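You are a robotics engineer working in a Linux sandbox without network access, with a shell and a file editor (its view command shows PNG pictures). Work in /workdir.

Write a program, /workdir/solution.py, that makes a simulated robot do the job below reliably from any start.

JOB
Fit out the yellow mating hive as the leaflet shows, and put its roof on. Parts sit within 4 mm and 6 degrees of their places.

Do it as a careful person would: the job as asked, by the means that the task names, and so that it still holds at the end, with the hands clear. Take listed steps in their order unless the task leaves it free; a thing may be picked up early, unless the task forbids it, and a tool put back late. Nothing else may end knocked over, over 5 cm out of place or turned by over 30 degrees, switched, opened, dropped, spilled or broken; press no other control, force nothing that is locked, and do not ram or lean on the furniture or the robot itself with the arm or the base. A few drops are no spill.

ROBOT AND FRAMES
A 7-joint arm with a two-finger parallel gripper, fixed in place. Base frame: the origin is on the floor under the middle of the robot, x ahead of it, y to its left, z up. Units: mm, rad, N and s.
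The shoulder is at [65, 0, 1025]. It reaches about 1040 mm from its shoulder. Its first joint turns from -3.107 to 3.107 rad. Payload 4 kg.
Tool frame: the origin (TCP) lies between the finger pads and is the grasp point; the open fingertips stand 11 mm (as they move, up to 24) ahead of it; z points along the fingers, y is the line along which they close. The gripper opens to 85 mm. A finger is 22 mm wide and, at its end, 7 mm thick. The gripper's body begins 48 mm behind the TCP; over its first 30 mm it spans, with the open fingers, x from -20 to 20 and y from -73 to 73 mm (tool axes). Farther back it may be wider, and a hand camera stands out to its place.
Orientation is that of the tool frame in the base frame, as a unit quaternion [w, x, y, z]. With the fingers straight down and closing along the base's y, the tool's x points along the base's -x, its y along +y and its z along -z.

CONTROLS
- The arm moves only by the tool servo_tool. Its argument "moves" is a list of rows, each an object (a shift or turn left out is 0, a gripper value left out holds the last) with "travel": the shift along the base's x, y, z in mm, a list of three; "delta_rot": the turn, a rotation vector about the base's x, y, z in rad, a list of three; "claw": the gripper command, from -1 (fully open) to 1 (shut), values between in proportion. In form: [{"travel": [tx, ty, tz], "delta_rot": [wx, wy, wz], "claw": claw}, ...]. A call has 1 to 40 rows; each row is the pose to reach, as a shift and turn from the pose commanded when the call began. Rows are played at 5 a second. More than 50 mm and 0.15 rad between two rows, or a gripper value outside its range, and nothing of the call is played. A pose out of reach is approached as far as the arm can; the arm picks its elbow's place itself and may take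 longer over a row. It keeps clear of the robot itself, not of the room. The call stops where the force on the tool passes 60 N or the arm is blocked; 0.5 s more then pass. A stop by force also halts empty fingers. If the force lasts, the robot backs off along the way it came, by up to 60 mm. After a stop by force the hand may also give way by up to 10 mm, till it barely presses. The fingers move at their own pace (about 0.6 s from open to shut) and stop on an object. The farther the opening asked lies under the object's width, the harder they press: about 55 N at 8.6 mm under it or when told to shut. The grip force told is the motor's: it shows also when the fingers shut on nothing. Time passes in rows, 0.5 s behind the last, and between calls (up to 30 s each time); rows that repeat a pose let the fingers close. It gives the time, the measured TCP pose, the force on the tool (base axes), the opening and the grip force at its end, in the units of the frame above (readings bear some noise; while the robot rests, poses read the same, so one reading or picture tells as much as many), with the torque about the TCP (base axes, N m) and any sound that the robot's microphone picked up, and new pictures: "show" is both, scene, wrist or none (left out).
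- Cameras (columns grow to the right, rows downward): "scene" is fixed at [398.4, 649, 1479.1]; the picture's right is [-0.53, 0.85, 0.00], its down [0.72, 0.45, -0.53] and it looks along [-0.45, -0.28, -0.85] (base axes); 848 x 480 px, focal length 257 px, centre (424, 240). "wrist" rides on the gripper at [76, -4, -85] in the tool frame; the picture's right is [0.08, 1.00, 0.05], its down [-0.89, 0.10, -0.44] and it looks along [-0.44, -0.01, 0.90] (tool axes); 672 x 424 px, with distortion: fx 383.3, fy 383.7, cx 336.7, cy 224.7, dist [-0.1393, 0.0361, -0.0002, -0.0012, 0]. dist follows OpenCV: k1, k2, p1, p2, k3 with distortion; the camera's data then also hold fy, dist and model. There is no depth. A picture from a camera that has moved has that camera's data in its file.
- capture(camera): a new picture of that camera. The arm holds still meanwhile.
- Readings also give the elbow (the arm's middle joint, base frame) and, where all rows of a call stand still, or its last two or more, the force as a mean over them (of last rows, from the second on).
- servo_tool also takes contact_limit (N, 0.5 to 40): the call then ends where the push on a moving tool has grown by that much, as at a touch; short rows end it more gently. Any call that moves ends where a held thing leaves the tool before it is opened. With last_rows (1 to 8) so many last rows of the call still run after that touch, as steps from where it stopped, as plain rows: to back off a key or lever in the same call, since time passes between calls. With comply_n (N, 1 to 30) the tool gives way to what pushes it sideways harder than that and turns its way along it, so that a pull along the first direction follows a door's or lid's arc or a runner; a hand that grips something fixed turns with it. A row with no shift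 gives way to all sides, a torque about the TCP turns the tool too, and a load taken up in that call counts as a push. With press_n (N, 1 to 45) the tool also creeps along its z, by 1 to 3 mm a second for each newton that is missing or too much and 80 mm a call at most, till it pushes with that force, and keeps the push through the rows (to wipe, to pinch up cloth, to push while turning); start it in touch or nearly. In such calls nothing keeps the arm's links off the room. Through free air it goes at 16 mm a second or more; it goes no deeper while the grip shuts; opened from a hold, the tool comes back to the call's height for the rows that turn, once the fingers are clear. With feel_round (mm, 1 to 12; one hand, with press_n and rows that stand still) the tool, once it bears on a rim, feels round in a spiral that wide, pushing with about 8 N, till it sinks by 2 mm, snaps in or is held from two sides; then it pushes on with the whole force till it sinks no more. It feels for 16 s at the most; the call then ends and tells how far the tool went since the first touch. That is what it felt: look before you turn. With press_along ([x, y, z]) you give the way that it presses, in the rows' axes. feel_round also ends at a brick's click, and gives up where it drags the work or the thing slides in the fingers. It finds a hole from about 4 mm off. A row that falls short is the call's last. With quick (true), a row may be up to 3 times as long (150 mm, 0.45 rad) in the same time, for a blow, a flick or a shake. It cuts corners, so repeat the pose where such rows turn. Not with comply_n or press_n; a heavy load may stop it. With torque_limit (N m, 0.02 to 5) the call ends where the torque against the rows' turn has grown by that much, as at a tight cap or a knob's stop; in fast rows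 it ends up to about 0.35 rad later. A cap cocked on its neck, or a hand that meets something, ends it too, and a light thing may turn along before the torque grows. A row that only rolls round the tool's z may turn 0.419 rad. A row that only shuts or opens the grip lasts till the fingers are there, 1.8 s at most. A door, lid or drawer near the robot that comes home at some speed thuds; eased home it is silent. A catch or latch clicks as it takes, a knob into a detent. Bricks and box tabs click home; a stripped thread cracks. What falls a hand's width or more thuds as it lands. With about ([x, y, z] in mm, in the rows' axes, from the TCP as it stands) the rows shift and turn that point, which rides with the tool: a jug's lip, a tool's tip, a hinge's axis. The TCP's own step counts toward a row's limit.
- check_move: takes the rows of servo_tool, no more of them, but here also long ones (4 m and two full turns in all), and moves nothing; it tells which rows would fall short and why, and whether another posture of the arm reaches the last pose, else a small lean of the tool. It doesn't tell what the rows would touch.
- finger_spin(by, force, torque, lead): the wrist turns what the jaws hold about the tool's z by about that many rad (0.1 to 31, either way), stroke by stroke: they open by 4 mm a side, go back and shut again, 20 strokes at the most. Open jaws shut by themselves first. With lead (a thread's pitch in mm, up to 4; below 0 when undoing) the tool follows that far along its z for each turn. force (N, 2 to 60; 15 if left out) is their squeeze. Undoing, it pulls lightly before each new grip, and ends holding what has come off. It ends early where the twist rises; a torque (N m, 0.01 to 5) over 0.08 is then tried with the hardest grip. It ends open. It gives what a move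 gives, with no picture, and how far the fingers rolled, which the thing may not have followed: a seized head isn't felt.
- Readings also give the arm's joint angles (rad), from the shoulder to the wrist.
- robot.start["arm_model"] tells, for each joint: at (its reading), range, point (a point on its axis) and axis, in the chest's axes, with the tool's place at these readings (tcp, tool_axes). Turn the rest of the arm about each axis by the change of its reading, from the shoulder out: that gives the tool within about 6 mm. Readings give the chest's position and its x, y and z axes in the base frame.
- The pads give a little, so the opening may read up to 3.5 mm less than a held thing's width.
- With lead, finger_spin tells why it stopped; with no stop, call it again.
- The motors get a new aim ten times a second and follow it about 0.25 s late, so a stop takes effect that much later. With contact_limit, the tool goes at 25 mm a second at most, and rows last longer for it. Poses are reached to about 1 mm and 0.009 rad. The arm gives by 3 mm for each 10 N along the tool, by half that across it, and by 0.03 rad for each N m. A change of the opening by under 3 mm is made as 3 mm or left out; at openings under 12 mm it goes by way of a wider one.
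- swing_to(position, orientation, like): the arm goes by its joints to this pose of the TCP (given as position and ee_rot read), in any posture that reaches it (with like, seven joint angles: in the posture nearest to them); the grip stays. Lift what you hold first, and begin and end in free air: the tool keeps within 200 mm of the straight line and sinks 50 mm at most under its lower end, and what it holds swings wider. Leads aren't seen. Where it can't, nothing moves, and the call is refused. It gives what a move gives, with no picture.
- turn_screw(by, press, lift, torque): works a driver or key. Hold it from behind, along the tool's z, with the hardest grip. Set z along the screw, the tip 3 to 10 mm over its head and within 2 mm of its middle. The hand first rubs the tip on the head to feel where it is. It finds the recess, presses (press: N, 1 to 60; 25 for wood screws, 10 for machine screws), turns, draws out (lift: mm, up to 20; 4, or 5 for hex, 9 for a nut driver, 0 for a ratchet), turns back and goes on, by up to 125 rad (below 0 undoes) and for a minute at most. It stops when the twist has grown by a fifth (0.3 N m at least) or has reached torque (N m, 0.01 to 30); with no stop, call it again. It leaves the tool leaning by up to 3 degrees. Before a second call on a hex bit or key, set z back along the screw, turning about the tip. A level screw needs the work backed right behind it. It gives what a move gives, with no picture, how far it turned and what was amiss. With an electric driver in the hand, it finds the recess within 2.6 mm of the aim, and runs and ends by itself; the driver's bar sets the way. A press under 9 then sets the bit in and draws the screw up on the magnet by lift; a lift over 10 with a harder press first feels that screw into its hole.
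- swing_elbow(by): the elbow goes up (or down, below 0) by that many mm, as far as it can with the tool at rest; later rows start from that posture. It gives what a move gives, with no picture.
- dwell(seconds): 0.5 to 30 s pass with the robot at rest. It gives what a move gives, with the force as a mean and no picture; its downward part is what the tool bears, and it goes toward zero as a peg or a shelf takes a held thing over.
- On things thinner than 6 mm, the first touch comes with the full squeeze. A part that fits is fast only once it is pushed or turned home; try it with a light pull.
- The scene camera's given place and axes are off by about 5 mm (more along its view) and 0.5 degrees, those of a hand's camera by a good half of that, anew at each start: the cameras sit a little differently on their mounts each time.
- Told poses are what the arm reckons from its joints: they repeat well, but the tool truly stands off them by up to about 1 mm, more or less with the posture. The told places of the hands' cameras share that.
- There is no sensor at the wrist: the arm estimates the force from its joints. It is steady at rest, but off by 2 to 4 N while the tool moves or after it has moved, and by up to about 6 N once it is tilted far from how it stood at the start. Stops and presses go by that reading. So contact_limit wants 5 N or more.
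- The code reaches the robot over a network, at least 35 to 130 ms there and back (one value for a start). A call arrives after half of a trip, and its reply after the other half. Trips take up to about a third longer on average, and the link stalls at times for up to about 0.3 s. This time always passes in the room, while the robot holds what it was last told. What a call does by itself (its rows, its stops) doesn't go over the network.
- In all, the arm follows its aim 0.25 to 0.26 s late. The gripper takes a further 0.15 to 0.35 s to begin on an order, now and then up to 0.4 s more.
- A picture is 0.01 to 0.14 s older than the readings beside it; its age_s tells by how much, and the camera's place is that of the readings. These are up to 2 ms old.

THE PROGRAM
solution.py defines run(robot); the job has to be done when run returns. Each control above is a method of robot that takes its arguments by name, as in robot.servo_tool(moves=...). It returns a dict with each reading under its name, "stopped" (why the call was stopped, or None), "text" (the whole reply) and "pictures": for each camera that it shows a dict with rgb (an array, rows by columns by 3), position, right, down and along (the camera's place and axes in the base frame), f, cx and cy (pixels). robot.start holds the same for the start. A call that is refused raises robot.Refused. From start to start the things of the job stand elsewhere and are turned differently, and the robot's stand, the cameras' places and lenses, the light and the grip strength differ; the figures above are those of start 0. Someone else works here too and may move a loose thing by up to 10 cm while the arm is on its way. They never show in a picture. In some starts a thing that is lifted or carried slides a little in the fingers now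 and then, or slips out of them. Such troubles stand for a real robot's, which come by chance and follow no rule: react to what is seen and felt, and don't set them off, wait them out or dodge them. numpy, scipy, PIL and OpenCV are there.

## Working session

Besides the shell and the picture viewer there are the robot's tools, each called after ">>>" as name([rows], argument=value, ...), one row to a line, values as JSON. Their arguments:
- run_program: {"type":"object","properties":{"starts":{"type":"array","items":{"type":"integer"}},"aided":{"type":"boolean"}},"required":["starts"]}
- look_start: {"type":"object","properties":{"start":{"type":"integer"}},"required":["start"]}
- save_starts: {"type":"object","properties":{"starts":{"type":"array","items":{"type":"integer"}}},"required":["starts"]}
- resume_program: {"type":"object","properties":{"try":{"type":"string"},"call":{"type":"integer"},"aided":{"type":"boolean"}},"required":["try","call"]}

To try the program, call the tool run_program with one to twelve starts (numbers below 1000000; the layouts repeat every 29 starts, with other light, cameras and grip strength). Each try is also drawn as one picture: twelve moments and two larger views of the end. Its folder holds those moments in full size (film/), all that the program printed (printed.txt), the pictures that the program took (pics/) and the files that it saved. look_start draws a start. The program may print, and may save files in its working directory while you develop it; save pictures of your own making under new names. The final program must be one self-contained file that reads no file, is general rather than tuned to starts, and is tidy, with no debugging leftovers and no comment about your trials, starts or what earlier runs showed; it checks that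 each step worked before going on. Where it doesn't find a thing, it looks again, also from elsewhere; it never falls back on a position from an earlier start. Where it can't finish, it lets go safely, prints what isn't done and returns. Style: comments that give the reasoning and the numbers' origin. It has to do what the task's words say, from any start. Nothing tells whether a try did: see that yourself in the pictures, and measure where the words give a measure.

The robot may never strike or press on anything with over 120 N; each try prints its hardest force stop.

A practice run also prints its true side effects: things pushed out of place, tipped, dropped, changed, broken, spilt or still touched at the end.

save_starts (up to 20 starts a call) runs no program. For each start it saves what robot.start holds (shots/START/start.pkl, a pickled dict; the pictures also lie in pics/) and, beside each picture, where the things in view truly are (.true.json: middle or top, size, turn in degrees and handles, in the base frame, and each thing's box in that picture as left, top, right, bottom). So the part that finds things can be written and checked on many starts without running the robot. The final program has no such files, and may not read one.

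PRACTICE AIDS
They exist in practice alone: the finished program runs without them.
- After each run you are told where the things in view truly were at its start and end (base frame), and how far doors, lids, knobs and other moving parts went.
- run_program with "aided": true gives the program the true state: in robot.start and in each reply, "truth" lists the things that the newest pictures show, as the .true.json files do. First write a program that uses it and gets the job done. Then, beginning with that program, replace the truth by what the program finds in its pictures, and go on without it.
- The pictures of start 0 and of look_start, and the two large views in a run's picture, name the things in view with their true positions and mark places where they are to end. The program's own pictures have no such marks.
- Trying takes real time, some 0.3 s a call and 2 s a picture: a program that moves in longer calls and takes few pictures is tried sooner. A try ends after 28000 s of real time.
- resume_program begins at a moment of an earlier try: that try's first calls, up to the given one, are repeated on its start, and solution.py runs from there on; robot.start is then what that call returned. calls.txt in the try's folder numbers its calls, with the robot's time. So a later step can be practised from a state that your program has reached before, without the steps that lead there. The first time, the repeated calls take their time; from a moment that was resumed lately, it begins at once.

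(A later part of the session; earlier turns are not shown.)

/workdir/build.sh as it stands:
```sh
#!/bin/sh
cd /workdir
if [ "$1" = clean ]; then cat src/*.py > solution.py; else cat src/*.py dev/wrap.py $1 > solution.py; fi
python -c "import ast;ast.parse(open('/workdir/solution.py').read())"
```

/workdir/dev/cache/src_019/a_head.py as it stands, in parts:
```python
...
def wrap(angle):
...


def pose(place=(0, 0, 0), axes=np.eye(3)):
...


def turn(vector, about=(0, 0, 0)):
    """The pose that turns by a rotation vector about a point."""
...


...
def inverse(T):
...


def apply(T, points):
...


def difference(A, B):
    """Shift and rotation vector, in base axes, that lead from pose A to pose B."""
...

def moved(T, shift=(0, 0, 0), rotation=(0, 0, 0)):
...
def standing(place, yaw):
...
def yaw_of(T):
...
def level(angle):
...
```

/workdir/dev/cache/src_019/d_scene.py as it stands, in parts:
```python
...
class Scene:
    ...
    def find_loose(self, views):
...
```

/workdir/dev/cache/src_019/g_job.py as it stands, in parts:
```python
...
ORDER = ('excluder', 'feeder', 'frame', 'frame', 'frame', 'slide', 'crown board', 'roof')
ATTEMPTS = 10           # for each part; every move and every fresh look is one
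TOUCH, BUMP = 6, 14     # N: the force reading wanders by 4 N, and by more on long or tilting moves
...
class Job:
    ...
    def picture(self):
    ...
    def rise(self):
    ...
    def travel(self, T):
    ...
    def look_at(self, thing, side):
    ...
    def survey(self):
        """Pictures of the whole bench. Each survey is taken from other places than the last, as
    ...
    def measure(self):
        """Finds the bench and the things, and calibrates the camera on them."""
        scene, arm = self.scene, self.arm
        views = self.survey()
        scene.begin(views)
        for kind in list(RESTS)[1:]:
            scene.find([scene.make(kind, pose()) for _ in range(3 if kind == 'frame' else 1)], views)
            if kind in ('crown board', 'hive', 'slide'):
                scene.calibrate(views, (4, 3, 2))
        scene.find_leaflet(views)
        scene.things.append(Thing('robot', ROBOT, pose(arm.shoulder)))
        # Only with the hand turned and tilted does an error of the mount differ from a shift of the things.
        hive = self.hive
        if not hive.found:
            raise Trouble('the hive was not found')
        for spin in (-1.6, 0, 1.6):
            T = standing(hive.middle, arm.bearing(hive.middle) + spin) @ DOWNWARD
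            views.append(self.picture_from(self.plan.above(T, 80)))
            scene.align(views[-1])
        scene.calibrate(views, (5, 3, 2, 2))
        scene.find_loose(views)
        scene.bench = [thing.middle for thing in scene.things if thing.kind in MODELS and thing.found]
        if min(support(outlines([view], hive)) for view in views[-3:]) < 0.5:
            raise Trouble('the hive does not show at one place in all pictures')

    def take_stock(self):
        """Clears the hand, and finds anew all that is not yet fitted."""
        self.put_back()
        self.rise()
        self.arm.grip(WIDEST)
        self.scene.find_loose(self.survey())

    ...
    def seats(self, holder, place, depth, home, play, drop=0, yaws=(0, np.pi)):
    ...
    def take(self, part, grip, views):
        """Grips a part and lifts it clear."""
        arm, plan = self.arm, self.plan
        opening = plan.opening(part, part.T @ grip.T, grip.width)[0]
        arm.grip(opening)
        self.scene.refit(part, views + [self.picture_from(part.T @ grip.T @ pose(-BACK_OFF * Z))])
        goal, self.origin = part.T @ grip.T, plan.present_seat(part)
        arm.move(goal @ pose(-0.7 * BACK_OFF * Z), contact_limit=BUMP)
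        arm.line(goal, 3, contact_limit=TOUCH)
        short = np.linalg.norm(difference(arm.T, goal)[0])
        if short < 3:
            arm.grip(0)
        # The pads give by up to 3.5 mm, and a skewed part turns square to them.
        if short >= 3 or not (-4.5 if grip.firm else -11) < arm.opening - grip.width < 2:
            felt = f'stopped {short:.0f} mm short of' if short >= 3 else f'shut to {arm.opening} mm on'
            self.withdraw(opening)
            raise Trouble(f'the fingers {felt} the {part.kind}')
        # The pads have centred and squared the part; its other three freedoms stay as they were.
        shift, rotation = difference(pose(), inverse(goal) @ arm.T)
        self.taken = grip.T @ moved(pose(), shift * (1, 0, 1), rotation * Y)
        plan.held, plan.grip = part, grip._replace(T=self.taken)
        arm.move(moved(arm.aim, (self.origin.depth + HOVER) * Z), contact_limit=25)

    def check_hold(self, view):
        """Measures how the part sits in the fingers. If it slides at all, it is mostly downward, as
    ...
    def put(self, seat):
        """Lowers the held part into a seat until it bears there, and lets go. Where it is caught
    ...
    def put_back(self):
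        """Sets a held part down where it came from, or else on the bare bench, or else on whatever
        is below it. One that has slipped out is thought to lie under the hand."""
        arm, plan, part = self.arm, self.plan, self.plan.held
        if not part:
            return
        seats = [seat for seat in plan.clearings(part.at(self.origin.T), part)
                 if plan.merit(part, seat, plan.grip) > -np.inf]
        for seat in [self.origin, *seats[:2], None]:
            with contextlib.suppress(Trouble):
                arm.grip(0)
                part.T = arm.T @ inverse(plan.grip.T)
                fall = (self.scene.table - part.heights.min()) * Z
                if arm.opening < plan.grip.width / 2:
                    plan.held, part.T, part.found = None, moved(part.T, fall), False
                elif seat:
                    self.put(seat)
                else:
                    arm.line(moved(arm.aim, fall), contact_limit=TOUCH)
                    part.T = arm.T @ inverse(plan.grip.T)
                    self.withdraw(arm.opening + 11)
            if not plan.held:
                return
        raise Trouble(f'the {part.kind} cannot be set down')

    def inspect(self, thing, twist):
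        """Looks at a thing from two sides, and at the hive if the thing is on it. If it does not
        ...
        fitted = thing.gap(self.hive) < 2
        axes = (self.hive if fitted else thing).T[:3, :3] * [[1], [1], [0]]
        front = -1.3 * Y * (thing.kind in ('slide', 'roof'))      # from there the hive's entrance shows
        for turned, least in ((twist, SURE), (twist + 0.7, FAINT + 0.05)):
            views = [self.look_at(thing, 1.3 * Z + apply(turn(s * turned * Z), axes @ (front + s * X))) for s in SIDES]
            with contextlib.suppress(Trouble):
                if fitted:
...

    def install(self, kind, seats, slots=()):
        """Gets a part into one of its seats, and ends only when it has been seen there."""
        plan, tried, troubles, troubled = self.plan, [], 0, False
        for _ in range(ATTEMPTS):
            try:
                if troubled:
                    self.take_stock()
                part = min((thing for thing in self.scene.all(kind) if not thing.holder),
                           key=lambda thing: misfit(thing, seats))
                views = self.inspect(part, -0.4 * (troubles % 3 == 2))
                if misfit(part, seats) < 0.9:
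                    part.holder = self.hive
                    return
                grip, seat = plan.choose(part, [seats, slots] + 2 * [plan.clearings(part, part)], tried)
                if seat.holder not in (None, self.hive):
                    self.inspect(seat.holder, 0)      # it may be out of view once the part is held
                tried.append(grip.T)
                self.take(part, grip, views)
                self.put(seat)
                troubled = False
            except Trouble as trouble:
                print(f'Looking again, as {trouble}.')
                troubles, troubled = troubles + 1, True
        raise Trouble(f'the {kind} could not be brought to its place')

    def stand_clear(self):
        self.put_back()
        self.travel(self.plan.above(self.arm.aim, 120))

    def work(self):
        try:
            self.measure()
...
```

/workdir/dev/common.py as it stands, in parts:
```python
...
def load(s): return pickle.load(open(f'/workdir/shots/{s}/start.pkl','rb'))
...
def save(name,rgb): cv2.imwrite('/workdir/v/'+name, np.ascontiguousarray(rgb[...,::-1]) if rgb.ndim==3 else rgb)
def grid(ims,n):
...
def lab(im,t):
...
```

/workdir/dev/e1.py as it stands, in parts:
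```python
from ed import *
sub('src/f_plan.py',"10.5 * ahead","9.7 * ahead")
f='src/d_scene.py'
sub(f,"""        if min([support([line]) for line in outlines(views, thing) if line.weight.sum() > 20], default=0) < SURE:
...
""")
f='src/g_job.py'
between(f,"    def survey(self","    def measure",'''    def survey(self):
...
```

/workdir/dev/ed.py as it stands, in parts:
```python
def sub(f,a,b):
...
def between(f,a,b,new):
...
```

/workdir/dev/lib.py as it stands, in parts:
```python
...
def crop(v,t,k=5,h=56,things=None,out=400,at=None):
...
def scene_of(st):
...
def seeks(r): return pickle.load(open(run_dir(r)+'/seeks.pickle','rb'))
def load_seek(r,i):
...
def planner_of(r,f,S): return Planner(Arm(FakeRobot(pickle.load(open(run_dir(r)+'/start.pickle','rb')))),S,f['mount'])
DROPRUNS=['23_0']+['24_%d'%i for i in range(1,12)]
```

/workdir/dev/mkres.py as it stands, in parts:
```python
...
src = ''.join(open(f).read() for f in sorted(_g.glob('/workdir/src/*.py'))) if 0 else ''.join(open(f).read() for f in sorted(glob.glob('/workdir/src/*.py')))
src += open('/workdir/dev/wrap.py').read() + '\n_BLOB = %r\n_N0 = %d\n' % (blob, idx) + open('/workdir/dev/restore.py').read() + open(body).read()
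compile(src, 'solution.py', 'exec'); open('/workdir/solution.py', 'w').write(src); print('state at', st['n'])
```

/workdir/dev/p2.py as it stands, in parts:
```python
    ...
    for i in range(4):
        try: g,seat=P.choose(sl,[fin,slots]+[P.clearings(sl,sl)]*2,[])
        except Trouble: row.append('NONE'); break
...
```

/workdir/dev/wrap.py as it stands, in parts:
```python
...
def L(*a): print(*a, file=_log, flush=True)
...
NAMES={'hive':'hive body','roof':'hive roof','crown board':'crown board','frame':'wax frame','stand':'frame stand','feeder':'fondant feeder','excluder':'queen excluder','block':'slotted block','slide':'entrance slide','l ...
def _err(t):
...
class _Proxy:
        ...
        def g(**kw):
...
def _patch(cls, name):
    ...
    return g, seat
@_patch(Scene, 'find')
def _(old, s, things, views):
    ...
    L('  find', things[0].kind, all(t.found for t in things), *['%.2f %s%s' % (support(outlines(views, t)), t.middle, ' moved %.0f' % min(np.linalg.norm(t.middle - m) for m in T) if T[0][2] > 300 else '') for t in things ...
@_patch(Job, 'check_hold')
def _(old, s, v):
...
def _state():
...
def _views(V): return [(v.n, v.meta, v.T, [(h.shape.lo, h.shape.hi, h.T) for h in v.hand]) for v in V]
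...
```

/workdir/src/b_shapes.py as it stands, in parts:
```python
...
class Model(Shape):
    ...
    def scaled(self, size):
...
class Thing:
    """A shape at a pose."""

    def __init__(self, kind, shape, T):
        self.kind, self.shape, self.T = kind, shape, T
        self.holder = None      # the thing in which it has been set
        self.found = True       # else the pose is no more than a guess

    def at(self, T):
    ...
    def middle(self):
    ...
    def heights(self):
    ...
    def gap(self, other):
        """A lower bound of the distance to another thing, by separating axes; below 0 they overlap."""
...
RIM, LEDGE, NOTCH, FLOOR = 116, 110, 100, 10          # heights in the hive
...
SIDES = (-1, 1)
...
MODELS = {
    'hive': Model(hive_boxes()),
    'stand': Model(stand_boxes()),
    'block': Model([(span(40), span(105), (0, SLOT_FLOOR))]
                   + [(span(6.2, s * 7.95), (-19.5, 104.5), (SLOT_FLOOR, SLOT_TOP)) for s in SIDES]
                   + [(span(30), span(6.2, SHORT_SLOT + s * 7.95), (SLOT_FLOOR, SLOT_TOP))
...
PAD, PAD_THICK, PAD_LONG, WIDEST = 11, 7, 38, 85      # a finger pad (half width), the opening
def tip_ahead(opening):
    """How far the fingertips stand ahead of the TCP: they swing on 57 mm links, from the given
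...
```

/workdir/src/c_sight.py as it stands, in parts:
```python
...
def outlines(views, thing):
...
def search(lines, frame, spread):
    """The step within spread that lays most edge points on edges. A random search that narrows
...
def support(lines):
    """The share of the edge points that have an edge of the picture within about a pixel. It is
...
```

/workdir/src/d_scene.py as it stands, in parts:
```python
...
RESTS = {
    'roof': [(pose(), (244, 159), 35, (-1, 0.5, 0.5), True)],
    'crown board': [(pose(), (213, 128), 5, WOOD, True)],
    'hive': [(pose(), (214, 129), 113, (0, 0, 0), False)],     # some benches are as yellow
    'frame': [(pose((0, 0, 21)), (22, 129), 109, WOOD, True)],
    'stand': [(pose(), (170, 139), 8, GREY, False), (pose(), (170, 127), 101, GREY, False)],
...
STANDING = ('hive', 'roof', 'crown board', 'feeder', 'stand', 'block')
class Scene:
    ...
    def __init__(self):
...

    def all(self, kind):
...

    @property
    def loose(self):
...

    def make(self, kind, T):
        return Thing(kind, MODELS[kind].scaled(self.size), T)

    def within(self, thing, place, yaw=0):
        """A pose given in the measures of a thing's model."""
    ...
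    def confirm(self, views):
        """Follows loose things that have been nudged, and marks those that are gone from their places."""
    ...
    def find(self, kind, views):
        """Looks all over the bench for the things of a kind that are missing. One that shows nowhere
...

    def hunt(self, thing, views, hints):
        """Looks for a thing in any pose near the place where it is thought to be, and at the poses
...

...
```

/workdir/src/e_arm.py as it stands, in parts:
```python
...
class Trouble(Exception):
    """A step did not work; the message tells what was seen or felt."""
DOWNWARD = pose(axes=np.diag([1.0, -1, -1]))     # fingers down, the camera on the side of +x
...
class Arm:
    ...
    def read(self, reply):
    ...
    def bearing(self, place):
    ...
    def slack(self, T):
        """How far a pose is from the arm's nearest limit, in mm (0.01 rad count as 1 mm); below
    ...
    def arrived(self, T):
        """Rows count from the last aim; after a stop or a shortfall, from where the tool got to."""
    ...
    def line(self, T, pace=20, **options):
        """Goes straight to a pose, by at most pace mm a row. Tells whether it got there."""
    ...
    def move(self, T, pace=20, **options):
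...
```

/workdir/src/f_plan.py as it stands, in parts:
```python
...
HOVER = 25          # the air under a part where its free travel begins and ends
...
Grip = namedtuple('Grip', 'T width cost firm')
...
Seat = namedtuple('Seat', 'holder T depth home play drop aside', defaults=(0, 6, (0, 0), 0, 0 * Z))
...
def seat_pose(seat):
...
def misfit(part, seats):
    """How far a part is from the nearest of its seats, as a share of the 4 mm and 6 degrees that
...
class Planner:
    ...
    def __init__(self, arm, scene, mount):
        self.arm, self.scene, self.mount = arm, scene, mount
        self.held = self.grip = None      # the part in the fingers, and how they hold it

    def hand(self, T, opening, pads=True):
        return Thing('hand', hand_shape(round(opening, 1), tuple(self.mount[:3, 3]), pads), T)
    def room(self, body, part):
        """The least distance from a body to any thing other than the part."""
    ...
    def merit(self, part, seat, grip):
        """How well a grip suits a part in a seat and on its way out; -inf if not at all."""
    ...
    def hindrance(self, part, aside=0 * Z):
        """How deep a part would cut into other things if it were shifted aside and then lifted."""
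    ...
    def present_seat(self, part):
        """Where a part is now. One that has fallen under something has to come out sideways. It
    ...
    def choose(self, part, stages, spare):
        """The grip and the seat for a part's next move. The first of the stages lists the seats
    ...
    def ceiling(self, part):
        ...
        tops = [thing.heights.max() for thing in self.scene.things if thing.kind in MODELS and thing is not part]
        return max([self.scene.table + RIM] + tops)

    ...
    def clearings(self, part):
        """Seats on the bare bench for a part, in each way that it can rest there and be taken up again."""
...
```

```bash
cd /workdir/dev && cat > /tmp/e2.py <<'E'
import sys; sys.path.insert(0,'/workdir/dev')
from ed import *
f='src/g_job.py'
sub(f,'''            scene.find([scene.make(kind, pose()) for _ in range(3 if kind == 'frame' else 1)], views)
''','''            scene.things += [scene.make(kind, pose(), found=False) for _ in range(ORDER.count(kind) or 1)]
            scene.find(kind, views)
''')
sub(f,'''        scene.find_loose(views)
        scene.bench''','''        scene.update(views)
        scene.bench''')
sub('src/d_scene.py','''    def make(self, kind, T):
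        return Thing(kind, MODELS[kind].scaled(self.size), T)''','''    def make(self, kind, T, found=True):
        return Thing(kind, MODELS[kind].scaled(self.size), T, found)''')
sub('src/b_shapes.py','''    def __init__(self, kind, shape, T):
        self.kind, self.shape, self.T = kind, shape, T
        self.holder = None      # the thing in which it has been set
        self.found = True       # else the pose is no more than a guess''','''    def __init__(self, kind, shape, T, found=True):
        self.kind, self.shape, self.T = kind, shape, T
        self.holder = None      # the thing in which it has been set
        self.found = found      # else the pose is no more than a guess''')
sub('src/d_scene.py','''    def hunt(self''','''    def update(self, views):
        self.confirm(views)
        for kind in RESTS:
            self.find(kind, views)

    def hunt(self''')
between(f,'    def take_stock(self','    @property','''    def seek(self, part, hints=()):
        """Looks from four sides for a part that may lie anyhow. If it shows only weakly or far from
        the middle, it is looked at again there; if not at all, the places round about are searched."""
        scene, first = self.scene, part.T
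        self.plan.tallest = 1.8 * RIM      # it may stand on top of something
        for search_round in range(6):
            views, guess = [], part.middle
            for azimuth in self.arm.bearing(guess) + (np.arange(4) + (search_round + 1) / 2) * np.pi / 2:
                with contextlib.suppress(Trouble):
                    views.append(self.look_at(part, 1.5 * Z + level(azimuth)))
            scene.confirm(views)
            worth, part.T = scene.hunt(part, views, [part.T, *hints]) if views else (0, first)
            if worth > (0 if search_round else 0.04) and np.linalg.norm((part.middle - guess)[:2]) < 90:
                part.found = True
                break
            if not worth:
                part.T = moved(first, 170 * level(self.arm.bearing(guess) + search_round * np.pi / 2))
        self.plan.tallest = RIM

    def take_stock(self, kind, hints):
        """Clears the hand, and finds anew all that is not yet fitted."""
        held = self.plan.held
        self.put_back()
        self.arm.grip(WIDEST)
        if held and not held.found:
            self.seek(held, [self.origin.T, *hints])
        self.scene.update(self.survey())
        for part in self.scene.all(kind):
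            if not part.found:
                self.seek(part, hints)

''')
sub(f,'''        self.put_back()
        self.arm.grip(WIDEST)
        if held''','''        self.put_back()
        self.rise()
        self.arm.grip(WIDEST)
        if held''')
sub('src/f_plan.py','''        self.held = self.grip = None      # the part in the fingers, and how they hold it
''','''        self.held = self.grip = None      # the part in the fingers, and how they hold it
        self.tallest = RIM                # the height that is kept clear of, whatever has been seen
''')
sub('src/f_plan.py',"return max([self.scene.table + RIM] + tops)","return max([self.scene.table + self.tallest] + tops)")
sub(f,'''        arm.move(moved(arm.aim, (self.origin.depth + HOVER) * Z), contact_limit=25)''','''        if self.origin.aside.any():
            arm.move(moved(arm.aim, self.origin.aside), contact_limit=BUMP)
        arm.move(moved(arm.aim, (self.origin.depth + HOVER) * Z), contact_limit=25)''')
sub(f,'''        seats = [seat for seat in plan.clearings(part.at(self.origin.T), part)
                 if plan.merit(part, seat, plan.grip) > -np.inf]
        for seat in [self.origin, *seats[:2], None]:''','''        seats = [seat for seat in plan.clearings(part) if plan.merit(part, seat, plan.grip) > -np.inf]
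        for seat in [self.origin, *seats[:2], None][int(self.origin.aside.any()):]:''')
sub(f,'''        axes = (self.hive if fitted else thing).T[:3, :3] * [[1], [1], [0]]
        front = -1.3 * Y * (thing.kind in ('slide', 'roof'))      # from there the hive's entrance shows
''','''        T = (self.hive if fitted else thing).T
        front = -1.3 * T[:3, 1] * (1, 1, 0) * (thing.kind in ('slide', 'roof'))      # from there the entrance shows
''')
sub(f,"axes @ (front + s * X))) for s in SIDES]","front + s * level(yaw_of(T))))\n                     for s in SIDES]")
between(f,'    def install(self','    def stand_clear','''    def install(self, kind, seats, slots=()):
        """Gets a part into one of its seats, and ends only when it has been seen there."""
        plan, tried, failed = self.plan, [], []

        def turn_of(part):
            """A part that has reached the hive comes first, and one that lies under another last."""
            return plan.hindrance(part) > 3, part.gap(self.hive) > 2, failed.count(part), misfit(part, seats)

        part = trouble = None
        for _ in range(ATTEMPTS):
            try:
                if trouble:
                    self.take_stock(kind, [seat_pose(seats[0])])
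                part = min((thing for thing in self.scene.loose if thing.kind == kind), key=turn_of)
                views = self.inspect(part, -0.4 * (len(failed) % 3 == 2))
                if misfit(part, seats) < 0.9:
                    part.holder = self.hive
                    return
                grip, seat = plan.choose(part, [seats, slots] + 2 * [plan.clearings(part)], tried)
                if seat.holder not in (None, self.hive):
                    self.inspect(seat.holder, 0)      # it may be out of view once the part is held
                tried.append(grip.T)
                self.take(part, grip, views)
                self.put(seat)
                trouble = None
            except Trouble as met:
                print(f'Looking again, as {met}.')
                trouble, failed = met, failed + [part]
        raise Trouble(f'the {kind} could not be brought to its place')

''')
w='dev/wrap.py'
between(w,"@_patch(Scene, 'find')","@_patch(Job, 'check_hold')",'''@_patch(Scene, 'update')
def _(old, s, views):
    T = [t.middle for t in s.loose]; old(s, views)
    L('  update', *['%s %s %.2f moved %.0f;' % (t.kind, t.found, support(outlines(views, t)), np.linalg.norm(t.middle - m)) for t, m in zip(s.loose, T) if not t.found or np.linalg.norm(t.middle - m) > 3])
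@_patch(Scene, 'hunt')
def _(old, s, t, views, hints):
    _seeks.append(dict(_state(), kind=t.kind, index=s.things.index(t), views=_views(views), truth=[o for o in _truth[0] or [] if o['name'] == NAMES[t.kind]], hints=hints))
    w, T = old(s, t, views, hints)
    L('  hunt%d' % (len(_seeks) - 1), t.kind, len(views), 'w %.3f' % w, t.at(T).middle - s.table * Z, 'off %.0f tilt %.0f' % (np.linalg.norm((t.at(T).middle - t.middle)[:2]), np.degrees(np.arccos(np.clip(T[2, 2], -1, 1)))), _err(t.at(T)), *[u.kind for u in s.things if not u.found and u is not t]); return w, T
''')
sub('dev/lg.sh',"""    elif l.startswith('find') and ('False' in l or re.search(r'moved \\d\\d',l)): out.append(re.sub(r' \\[[^]]*\\]','',l))""","""    elif l.startswith(('update ','hunt','DROPPED','drag','File')): out.append(re.sub(r' \\[[^]]*\\]','',l))""")
E
python /tmp/e2.py && sed -i 's/P.clearings(sl,sl)/P.clearings(sl)/' p2.py && export OMP_NUM_THREADS=1 && (python f2.py "[0,1,2,3]" 0 > o1 2>&1 & python f2.py "[0,1,2,3]" 1 > o2 2>&1; wait; cat o1 o2 | sort -k2,2 -s)
```

```text
23_0 0 frame 15s True w0.06 s0.77 e0 t7/7
24_2 0 frame 15s True w0.06 s0.69 e2 t6/6 block
24_4 0 frame 14s True w0.06 s0.63 e1 t38/39
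24_6 0 frame 14s True w0.09 s0.73 e0 t72/72
24_8 0 frame 15s True w0.08 s0.75 e1 t6/6 block
24_10 0 frame 16s True w0.08 s0.83 e1 t42/43
24_1 0 frame 15s True w0.06 s0.67 e1 t35/35
24_3 0 frame 15s True w0.10 s0.76 e0 t81/82
24_5 0 frame 14s True w0.13 s0.70 e2 t84/84
24_7 0 frame 13s True w0.08 s0.68 e1 t37/37
24_9 0 frame 14s True w0.07 s0.73 e1 t87/88
24_11 0 frame 16s True w0.07 s0.64 e1 t2/0
23_0 1 exclu 13s True w0.24 s0.79 e2 t88/87
24_2 1 exclu 13s True w0.04 s0.46 e1 t179/0
24_4 1 exclu 12s True w0.23 s0.80 e2 t90/90
24_6 1 exclu 12s True w0.16 s0.79 e1 t90/90 slide
24_8 1 exclu 14s True w0.17 s0.71 e1 t90/90 roof block
24_10 1 exclu 13s True w0.26 s0.78 e1 t90/90
24_1 1 exclu 14s True w0.20 s0.79 e1 t88/92
24_3 1 exclu 13s True w0.12 s0.81 e2 t91/90
24_5 1 exclu 12s True w0.06 s0.70 e1 t2/2
24_7 1 exclu 13s True w0.13 s0.73 e2 t57/57
24_9 1 exclu 14s True w0.20 s0.76 e2 t89/91
24_11 1 exclu 14s True w0.23 s0.82 e2 t79/79
23_0 2 feede 14s True w0.14 s0.68 e1 t0/0
24_2 2 feede 14s True w0.14 s0.71 e0 t0/0 block
24_4 2 feede 13s True w0.19 s0.73 e1 t5/5 block
24_6 2 feede 14s True w0.19 s0.74 e1 t0/0
24_8 2 feede 14s False w0.00 s0.04 e839 t0/90 block
24_10 2 feede 15s True w0.20 s0.72 e1 t0/0 block
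24_1 2 feede 14s True w0.15 s0.82 e1 t91/90
24_3 2 feede 14s True w0.20 s0.76 e1 t0/0
24_5 2 feede 13s True w0.15 s0.66 e2 t0/0
24_7 2 feede 13s True w0.15 s0.70 e1 t0/0
24_9 2 feede 15s True w0.19 s0.71 e0 t0/0
24_11 2 feede 15s True w0.21 s0.78 e1 t0/0
23_0 3 crown 14s True w0.23 s0.82 e1 t57/57
24_2 3 roof 15s True w0.14 s0.82 e2 t1/0 block
24_4 3 crown 13s True w0.29 s0.82 e1 t1/0 block
24_6 3 crown 14s True w0.26 s0.84 e0 t0/0 block
24_8 3 roof 18s True w0.11 s0.76 e0 t31/31 block
24_10 3 crown 14s True w0.25 s0.79 e1 t1/0 block
24_1 3 crown 14s True w0.15 s0.75 e1 t44/44
24_3 3 crown 13s True w0.26 s0.81 e1 t1/0
24_5 3 roof 15s True w0.14 s0.77 e2 t0/0
24_7 3 crown 13s True w0.20 s0.83 e1 t180/180
24_9 3 crown 14s True w0.26 s0.83 e1 t0/0
24_11 3 roof 17s True w0.18 s0.83 e1 t0/0
```

```bash
cd /workdir/dev && cat > f3.py <<'E'
from lib import *
import sys,time
H={**pickle.load(open('cache/hunt0.pk','rb')),**pickle.load(open('cache/hunt1.pk','rb'))}
def fallen(r,i):
    f=seeks(r)[i]; S=scene_of(dict(f,things=H[r,i])); t=S.things[f['index']]; h=S.all('hive')[0]; k=S.size
    for j in range(i): S.things[seeks(r)[j]['index']].T=h.T@pose((0,0,10))
    if t.kind in ('crown board','roof'):
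        for u in S.things:
            if u.kind in ('frame','slide'): u.T=h.T@pose((0,0,10))
    if t.kind=='frame':
        for u in S.things:
            if u.kind in ('feeder','excluder'): u.T=h.T@pose((68*k if u.kind=='feeder' else 28*k,0,10))
    S.things[:]=[u for u in S.things if u.found or u.kind!='block']
    return S,planner_of(r,f,S),t
def seats_of(S,kind):
    h=S.all('hive')[0]; k=S.size; p,d,drop={'frame':((-40,0,22),94,7),'excluder':((28,0,10),106,0),'feeder':((68,0,10),106,0),'crown board':((0,0,110),6,0),'roof':((0,0,102),14,0)}[kind]
    L=[Seat(h,standing(k*np.array(p),y),d*k,drop=drop) for y in (0,np.pi)]
    if kind=='excluder': L+=[s._replace(T=s.T@turn(np.pi*X,k*48.5*Z)) for s in L]
    return L
if __name__=='__main__':
  for r in DROPRUNS[int(sys.argv[2])::2]:
    for i in eval(sys.argv[1]):
        S,P,t=fallen(r,i); t0=time.time(); fin=seats_of(S,t.kind); here=P.present_seat(t)
        row=[r,i,t.kind[:5],'far%.0f tilt%.0f low%.0f hind%.1f'%(np.linalg.norm((t.middle-P.arm.shoulder)[:2]),np.degrees(np.arccos(np.clip(t.T[2,2],-1,1))),t.heights.min()-S.table,P.hindrance(t))]+([here.aside.round(),'%.1f'%P.hindrance(t,here.aside)] if here.aside.any() else [])
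        for _ in range(4):
            try: g,seat=P.choose(t,[fin]+[P.clearings(t)]*2,[])
            except Trouble: row.append('NONE'); break
            row.append('%s(%.0f+%.0f c%.0f l%.0f w%.0f)'%(seat.holder and seat.holder.kind,P.merit(t,P.present_seat(t),g),P.merit(t,seat,g),g.cost,np.degrees(np.arccos(-(t.T@g.T)[2,2])),g.width)); t.T=seat_pose(seat)
            if seat.holder: break
        print(*row,'%.0fs'%(time.time()-t0),flush=True)
E
export OMP_NUM_THREADS=1; (python f3.py "[0,1,2,3]" 0 > o1 2>&1 & python f3.py "[0,1,2,3]" 1 > o2 2>&1; wait; cat o1 o2 | sort -k2,2 -s)
```

```text
23_0 0 frame far609 tilt7 low0 hind0.0 NONE 1s
24_2 0 frame far453 tilt6 low0 hind0.0 hive(60+112 c15 l6 w22) 1s
24_4 0 frame far584 tilt38 low42 hind0.0 hive(120+127 c0 l38 w21) 1s
24_6 0 frame far509 tilt72 low79 hind8.4 [ 5. -9.  6.] 1.2 hive(-17+63 c59 l69 w21) 5s
24_8 0 frame far643 tilt6 low94 hind0.0 hive(114+119 c7 l1 w21) 1s
24_10 0 frame far478 tilt42 low-0 hind0.0 None(32+30 c67 l66 w10) hive(127+127 c0 l0 w21) 4s
24_1 0 frame far504 tilt35 low56 hind0.0 hive(83+108 c15 l21 w22) 0s
24_3 0 frame far522 tilt81 low-0 hind0.0 hive(24+23 c61 l29 w21) 1s
24_5 0 frame far493 tilt84 low1 hind0.0 None(19+11 c86 l11 w6) hive(127+127 c0 l0 w22) 9s
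24_7 0 frame far532 tilt37 low54 hind0.0 hive(108+127 c0 l37 w21) 1s
24_9 0 frame far771 tilt87 low-2 hind0.0 None(43+18 c79 l31 w9) hive(126+120 c0 l0 w21) 6s
24_11 0 frame far446 tilt2 low20 hind0.0 hive(127+127 c0 l2 w21) 0s
23_0 1 exclu far730 tilt88 low0 hind1.6 NONE 0s
24_2 1 exclu far745 tilt179 low7 hind0.0 hive(70+40 c52 l30 w3) 0s
24_4 1 exclu far721 tilt90 low1 hind0.0 NONE 0s
24_6 1 exclu far843 tilt90 low0 hind1.5 NONE 0s
24_8 1 exclu far722 tilt90 low1 hind0.0 NONE 0s
24_10 1 exclu far761 tilt90 low0 hind0.0 NONE 0s
24_1 1 exclu far603 tilt88 low1 hind8.2 [25.  0.  1.] 0.0 NONE 5s
24_3 1 exclu far686 tilt91 low-0 hind11.5 [ -6. -10.   1.] 0.7 NONE 3s
24_5 1 exclu far728 tilt2 low6 hind0.0 hive(103+72 c22 l21 w3) 0s
24_7 1 exclu far637 tilt57 low-1 hind0.0 NONE 0s
24_9 1 exclu far685 tilt89 low1 hind0.0 NONE 0s
24_11 1 exclu far633 tilt79 low10 hind0.0 NONE 0s
23_0 2 feede far593 tilt0 low33 hind0.0 hive(127+120 c0 l0 w12) 0s
24_2 2 feede far633 tilt0 low1 hind0.0 hive(127+122 c0 l0 w12) 0s
24_4 2 feede far590 tilt5 low0 hind0.0 hive(126+120 c0 l5 w11) 0s
24_6 2 feede far508 tilt0 low0 hind0.0 hive(111+91 c15 l14 w12) 0s
24_8 2 feede far614 tilt0 low0 hind0.0 hive(127+120 c0 l0 w11) 0s
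24_10 2 feede far498 tilt0 low0 hind0.0 hive(127+120 c0 l0 w12) 0s
24_1 2 feede far861 tilt91 low-0 hind0.0 NONE 1s
24_3 2 feede far703 tilt0 low-0 hind0.0 hive(119+114 c7 l7 w12) 0s
24_5 2 feede far672 tilt0 low-0 hind0.0 hive(111+97 c15 l14 w12) 0s
24_7 2 feede far715 tilt0 low-0 hind0.0 hive(115+111 c7 l7 w12) 0s
24_9 2 feede far655 tilt0 low-1 hind0.0 hive(127+120 c0 l0 w11) 0s
24_11 2 feede far531 tilt0 low5 hind0.0 hive(127+120 c0 l0 w11) 0s
23_0 3 crown far534 tilt57 low-1 hind0.0 hive(66+111 c15 l58 w17) 0s
24_2 3 roof far677 tilt1 low-1 hind0.0 hive(127+127 c0 l1 w22) 0s
24_4 3 crown far488 tilt1 low-1 hind0.0 hive(112+127 c0 l1 w17) 1s
24_6 3 crown far477 tilt0 low-0 hind0.0 hive(112+118 c0 l0 w17) 1s
24_8 3 roof far613 tilt31 low-1 hind0.0 hive(122+127 c0 l31 w21) 1s
24_10 3 crown far422 tilt1 low-1 hind0.0 hive(106+127 c0 l1 w17) 1s
24_1 3 crown far516 tilt44 low-0 hind2.4 hive(111+127 c0 l44 w18) 1s
24_3 3 crown far495 tilt1 low-0 hind0.0 hive(113+127 c0 l1 w18) 1s
24_5 3 roof far722 tilt0 low-1 hind0.0 hive(104+119 c7 l7 w22) 0s
24_7 3 crown far415 tilt180 low-0 hind0.0 NONE 0s
24_9 3 crown far550 tilt0 low-1 hind0.0 hive(69+99 c27 l7 w17) 0s
24_11 3 roof far643 tilt0 low-0 hind0.0 hive(127+127 c0 l0 w21) 1s
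```

```bash
cd /workdir/dev && cat common.py | tail -12 && cat > f4.py <<'E'
from f3 import *
ims=[]
for r,i in eval(sys.argv[1]):
    f,S,t,V=load_seek(r,i); t.T=H[r,i][f['index']][1]
    v=max(V,key=lambda v:sum(l.weight.sum() for l in outlines([v],t)))
    ims.append(lab(crop(v,t,k=2,h=150,out=440),'%s %d'%(r,i)))
save('a.png',grid(ims,3))
E
python f4.py "[('23_0',0),('24_7',1),('24_11',1),('24_1',2),('24_1',1),('24_3',1)]"
```

```text
    return out
def save(name,rgb): cv2.imwrite('/workdir/v/'+name, np.ascontiguousarray(rgb[...,::-1]) if rgb.ndim==3 else rgb)
def grid(ims,n):
    ims=list(ims)
    while len(ims)%n: ims.append(np.zeros_like(ims[0]))
    return np.vstack([np.hstack(ims[i:i+n]) for i in range(0,len(ims),n)])
import glob
def pk(run): return [dict(pickle.load(open(f,'rb')),name=os.path.basename(f)[:-4]) for f in sorted(glob.glob(f'/workdir/runs/{run}*/*.pkl'))]
def up(im,k): return cv2.resize(im,None,fx=k,fy=k,interpolation=cv2.INTER_CUBIC)
def gam(im,g=0.75): return (255*(im/255.)**g).astype(np.uint8)
def lab(im,t):
    im=np.ascontiguousarray(im).copy(); cv2.putText(im,str(t),(5,20),0,0.6,(255,0,255),2); return im
```

View /workdir/v/a.png

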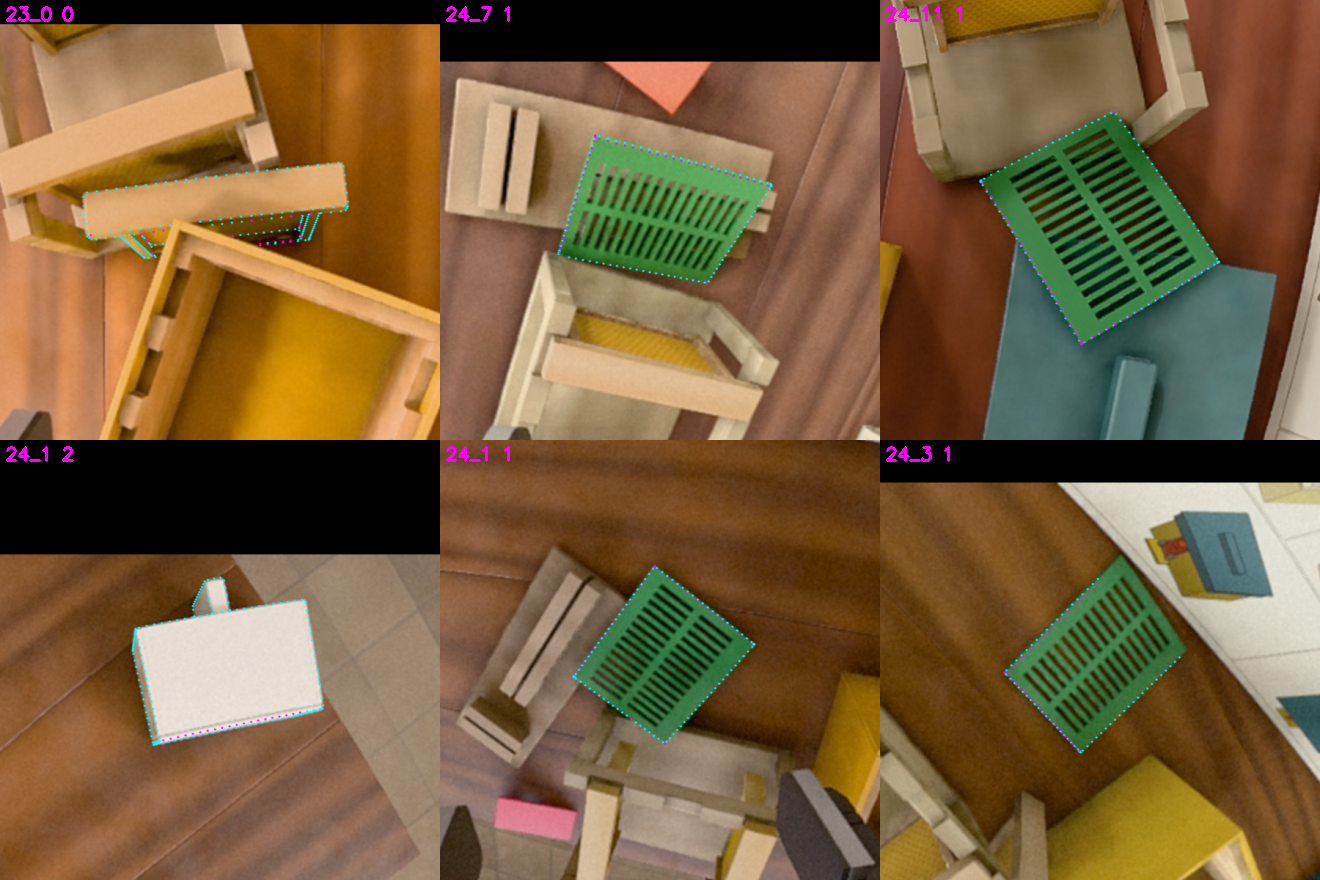

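```bash
cd /workdir/dev && cat > f5.py <<'E'
from f3 import *
def options(S,P,t):
    k=S.size; Lz=97*k; out=[]
    for b in S.things:
        if b.kind not in STANDING or b.kind=='feeder': continue
        for lo,hi in zip(b.shape.lo,b.shape.hi):
            for q in range(4):
                n=level(q*np.pi/2); al=np.cross(Z,n)
                if lo[2]>0 or abs((hi-lo)@al)<70: continue
                F=b.T@standing((lo+hi)/2*(1,1,0)+n*abs((hi-lo)@n)/2,q*np.pi/2)
                goal=t.at(F@pose((1,0,1.5*k))@turn(np.pi/2*Y))
                if P.room(goal,t)<0.5: continue
                best=-99
                for lam in np.radians((0,-12,12,-25,25)):
                  for s in SIDES:
                    r=[]
                    for th,ph in ((0,-3),(40,15),(82,35)):
                        c=apply(turn(-np.radians(th)*Y),(Lz,0,1.4)); R=turn(np.radians(ph)*Y)@turn(lam*X)@turn(s*np.pi/2*Z)@DOWNWARD
                        T=F@pose(c)@R@pose((0,s*24,-tip_ahead(34)))
                        r+=[P.arm.slack(T),5*P.room(P.hand(T,34),t)]
                    best=max(best,min(r))
                out.append((goal,best))
    return out
ims=[]
for r in DROPRUNS:
    S,P,t=fallen(r,1)
    if abs(t.T[2,2])>.1: continue
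    im=np.full((420,440,3),255,np.uint8); c=t.middle
    Q=inverse(standing(c,P.arm.bearing(c)-np.pi/2))
    px=lambda p:np.int32(apply(Q,p)[...,:2]*(.55,-.55)+(220,150))
    def draw(u,col,th=1):
        for b in u.shape.corners.reshape(-1,8,3)[:4]: cv2.polylines(im,[cv2.convexHull(px(apply(u.T,b)))],True,col,th)
    for u in S.things: draw(u,(0,0,0))
    draw(t,(0,0,255),2)
    for g,b in options(S,P,t): draw(g,(0,170,0) if b>0 else (255,150,150),2 if b>0 else 1)
    cv2.circle(im,tuple(px(P.arm.shoulder).tolist()),int(.55*725),(200,200,200)); ims.append(lab(im,r))
save('a.png',grid(ims,4)); print(P.arm.hand,P.arm.stretch)
E
python f5.py
```

```text
309.5001453957888 727.249709403724
```

View /workdir/v/a.png

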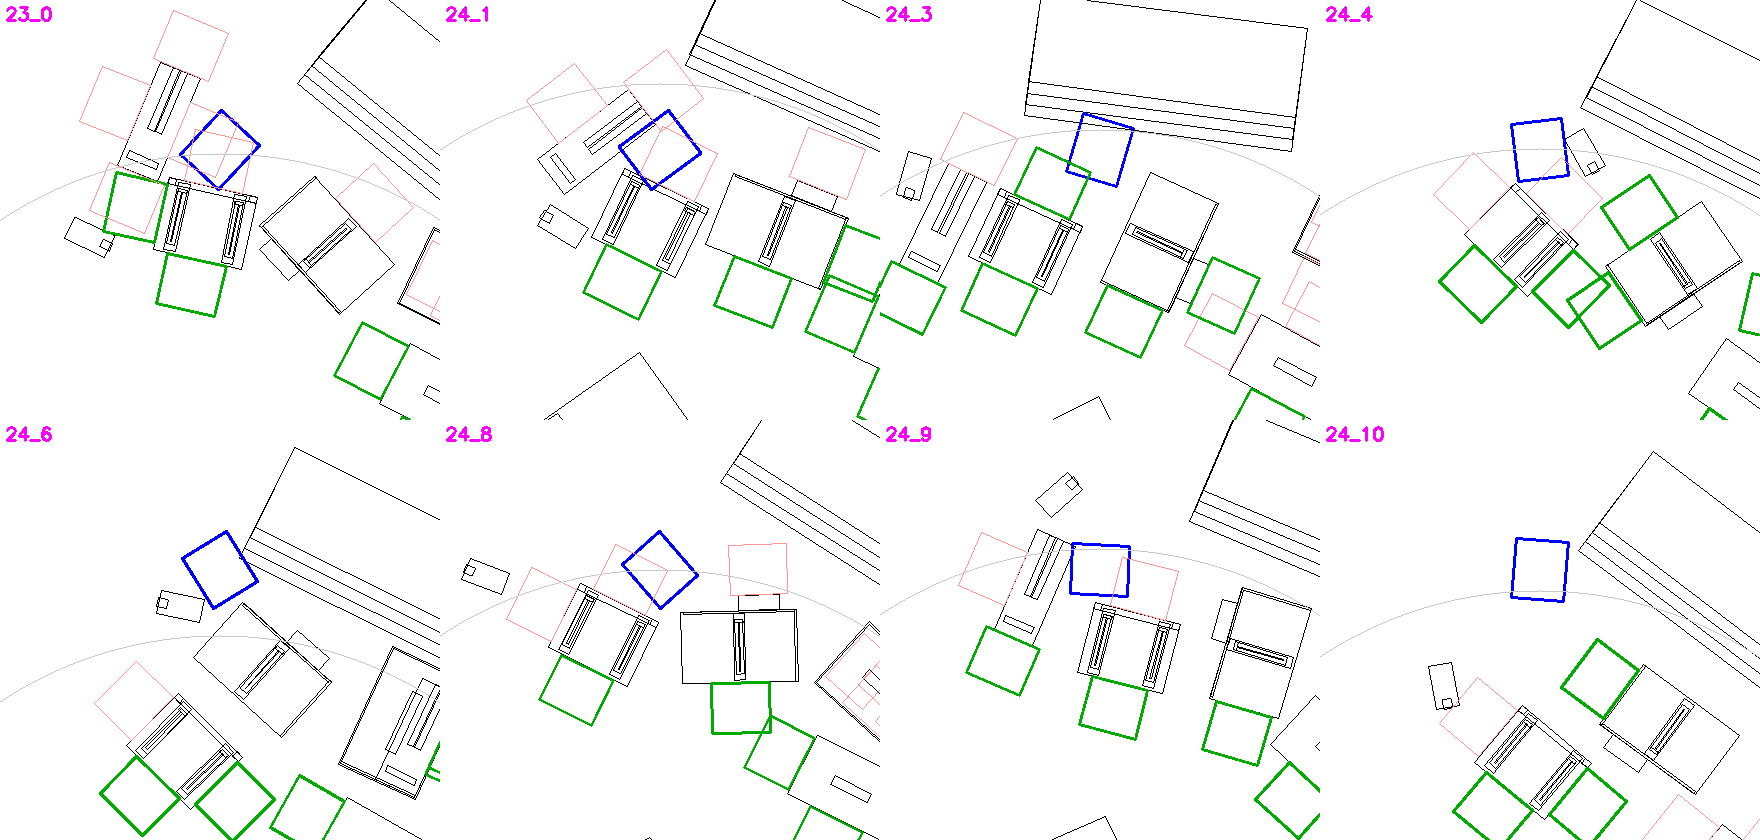

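```bash
cd /workdir && cat > dev/x3.py <<'E'
def tr(kind): return [{k: o[k] for k in ('centre', 'yaw', 'tilt')} for o in _truth[0] or [] if o['name'] == NAMES[kind]]
def _run(robot):
    job = Job(robot); job.measure(); S, plan, arm = job.scene, job.plan, job.arm; e = S.all('excluder')[0]; b = S.all('block')[0]
    seats = [Seat(None, S.within(b, (s * 55, y, 0), yaw)) for s in SIDES for y in (0, 40) for yaw in (0, np.pi)]
    seats = [s for s in seats if plan.room(e.at(s.T), e) > 5]
    V = job.inspect(e, 0); grip, seat = plan.choose(e, [seats], []); job.take(e, grip, V); job.check_hold(job.picture()); job.put(seat)
    job.picture(); print(tr('excluder')); robot.dwell(seconds=30); job.picture(); print(tr('excluder'))
E
./build.sh dev/x3.py
```

```text
(no output)
```

>>> run_program(starts=[0], aided=true)

```text
start 0: the program ran to its end; ended at 151 s after 54 calls; force stops 0; side effects: none; picture: runs/025_start0/film.png
truly, at the start (base frame, mm): hive body middle [354.0, 497.0, 800.0], turned -60.0 degrees; wax frame middle [109.0, 611.0, 808.0], turned 155.0 degrees; wax frame middle [158.0, 589.0, 808.0], turned 155.0 degrees; wax frame middle [206.0, 567.0, 808.0], turned 155.0 degrees; queen excluder middle [137.0, 821.0, 796.0], turned -35.0 degrees; entrance slide middle [-52.0, 607.0, 747.0], turned 53.0 degrees; fondant feeder middle [688.0, 114.0, 788.0], turned -15.0 degrees; crown board middle [518.0, 184.0, 753.0], turned 140.0 degrees; hive roof middle [609.0, 362.0, 769.0], turned -38.0 degrees; frame stand middle [158.0, 589.0, 794.0], turned -25.0 degrees
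truly, at the end (base frame, mm): hive body middle [354.0, 497.0, 800.0], turned -60.0 degrees; wax frame middle [109.0, 611.0, 808.0], turned 155.0 degrees; wax frame middle [158.0, 589.0, 808.0], turned 155.0 degrees; wax frame middle [206.0, 567.0, 808.0], turned 155.0 degrees; queen excluder middle [222.0, 762.0, 745.0], turned -35.0 degrees; entrance slide middle [-52.0, 607.0, 747.0], turned 53.0 degrees; fondant feeder middle [688.0, 114.0, 788.0], turned -15.0 degrees; crown board middle [518.0, 184.0, 753.0], turned 140.0 degrees; hive roof middle [609.0, 362.0, 769.0], turned -38.0 degrees; slotted block middle [113.0, 788.0, 757.0], turned -34.0 degrees; frame stand middle [158.0, 589.0, 794.0], turned -25.0 degrees; mating hive leaflet middle [598.0, 674.0, 867.0], turned -52.0 degrees
[{'centre': [222.0, 762.0, 745.0], 'yaw': -35.0, 'tilt': 90}]
[{'centre': [222.0, 762.0, 745.0], 'yaw': -35.0, 'tilt': 90}]
```

```bash
cd /workdir/dev && cat > x4.py <<'E'
CATCH = 34
def tipping(plate, place, lean, side):
    """plate lies with its x up."""
    thick, height = 2 * plate.shape.hi[0, 0], plate.shape.hi[0, 2]
    foot = plate.T @ pose((-thick / 2, place, 0))         # x up, z toward the free edge
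    hand = turn(lean * Z) @ pose(axes=np.column_stack([np.cross(side * Z, -X), side * Z, -X]))
    hand = hand @ pose((PAD * np.sign(hand[0, 0]), side * (CATCH / 2 + PAD_THICK), -tip_ahead(CATCH)))
    def at(slope, tilt, push, length):
        return foot @ pose(apply(turn(slope * Y), (1.3, 0, length)) - push * Z) @ turn(-tilt * Y) @ hand
    way = [at(0, -0.05, push, height) for push in (-8, -4, 0)]
    way += [at(1.46 * s, 0.54 * s - 0.05, 3 + 7 * np.sin(1.46 * s), height - 1.5 * s * s) for s in np.linspace(0, 1, 30)]
    way.append(way[-1] @ turn(-0.1 * np.sign(way[-1][:3, 0] @ foot[:3, 1]) * X, (0, side * CATCH / 2, tip_ahead(CATCH))))
    raised = plate.T @ pose(-10 * Z) @ turn(1.25 * Y, -thick / 2 * X)
    G = pose((CATCH / 2 + PAD_THICK, place, height - 24)) @ turn(-np.pi / 2 * Y) @ hand @ pose((tip_ahead(CATCH) - 24) * Z)
    return way + [raised @ G], raised, Grip(G, thick, 0, True)
def body(job):
    S, arm, plan = job.scene, job.arm, job.plan; e = S.all('excluder')[0]; b = S.all('block')[0]
    e.T = standing((222, 762, S.table + 1.5), np.radians(-35)) @ turn(np.pi / 2 * Y) @ turn(np.pi * Z) @ pose(-e.shape.middle)
    job.inspect(e, 0); L(e.T, e.gap(b))
    e.T = standing((*e.middle[:2], S.table + 1.5), np.arctan2(e.T[1, 2], e.T[0, 2])) @ turn(np.pi / 2 * Y) @ turn(np.pi * Z) @ pose(-e.shape.middle)
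    g = e.gap(b); f = e.at(e.T @ pose(-g * Z))
    opts = [(min(min(arm.slack(T), 5 * plan.room(plan.hand(T, CATCH), e)) for T in tipping(f, 0, l, s)[0]), l, s) for l in np.radians(np.arange(-42, 43, 7)) for s in SIDES]
    L(sorted(opts)[-4:]); _, l, s = max(opts); way, raised, grip = tipping(f, 0, l, s)
    first = moved(way[0], g * e.T[:3, 2]); arm.grip(CATCH); job.travel(moved(first, 8 * Z))
    arm.line(moved(first, -6 * Z), 1, contact_limit=6); dz = arm.T[2, 3] + 1.3 - first[2, 3]; L('dz', dz)
    arm.move(moved(first, dz * Z)); job.picture()
    def play(Ts):
        rows = [{'travel': a.tolist(), 'delta_rot': r.tolist()} for a, r in (difference(arm.aim, moved(T, dz * Z)) for T in Ts)]
        arm.read(job.robot.servo_tool(moves=rows, contact_limit=25)); arm.arrived(moved(Ts[-1], dz * Z)); job.picture(); L(tr('excluder'), tr('block'))
    play(way[:-2]); play(way[-2:-1]); arm.move(moved(way[-1], dz * Z), 5); job.picture(); L(tr('excluder')); arm.grip(0); job.picture(); L(tr('excluder'), e.at(raised).middle)
    arm.move(moved(arm.aim, 40 * Z)); job.picture(); L(tr('excluder'))
E
export OMP_NUM_THREADS=1; python mkres.py 25_0 54 x4.py
```

```text
state at 54
```

>>> resume_program(try="025_start0", call=54, aided=true)

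```text
start 0: the program ran to its end; ended at 193 s after 23 calls; force stops 0; side effects: none; picture: runs/026_start0/film.png
truly, at the start (base frame, mm): hive body middle [354.0, 497.0, 800.0], turned -60.0 degrees; wax frame middle [109.0, 611.0, 808.0], turned 155.0 degrees; wax frame middle [158.0, 589.0, 808.0], turned 155.0 degrees; wax frame middle [206.0, 567.0, 808.0], turned 155.0 degrees; queen excluder middle [137.0, 821.0, 796.0], turned -35.0 degrees; entrance slide middle [-52.0, 607.0, 747.0], turned 53.0 degrees; fondant feeder middle [688.0, 114.0, 788.0], turned -15.0 degrees; crown board middle [518.0, 184.0, 753.0], turned 140.0 degrees; hive roof middle [609.0, 362.0, 769.0], turned -38.0 degrees; frame stand middle [158.0, 589.0, 794.0], turned -25.0 degrees
truly, at the end (base frame, mm): hive body middle [354.0, 497.0, 800.0], turned -60.0 degrees; wax frame middle [109.0, 611.0, 808.0], turned 155.0 degrees; wax frame middle [158.0, 589.0, 808.0], turned 155.0 degrees; wax frame middle [206.0, 567.0, 808.0], turned 155.0 degrees; queen excluder middle [204.0, 775.0, 745.0], turned -34.0 degrees; fondant feeder middle [688.0, 114.0, 788.0], turned -15.0 degrees; crown board middle [518.0, 184.0, 753.0], turned 140.0 degrees; hive roof middle [609.0, 362.0, 769.0], turned -38.0 degrees; slotted block middle [110.0, 789.0, 757.0], turned -34.0 degrees; frame stand middle [158.0, 589.0, 794.0], turned -25.0 degrees; mating hive leaflet middle [598.0, 674.0, 867.0], turned -52.0 degrees
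```

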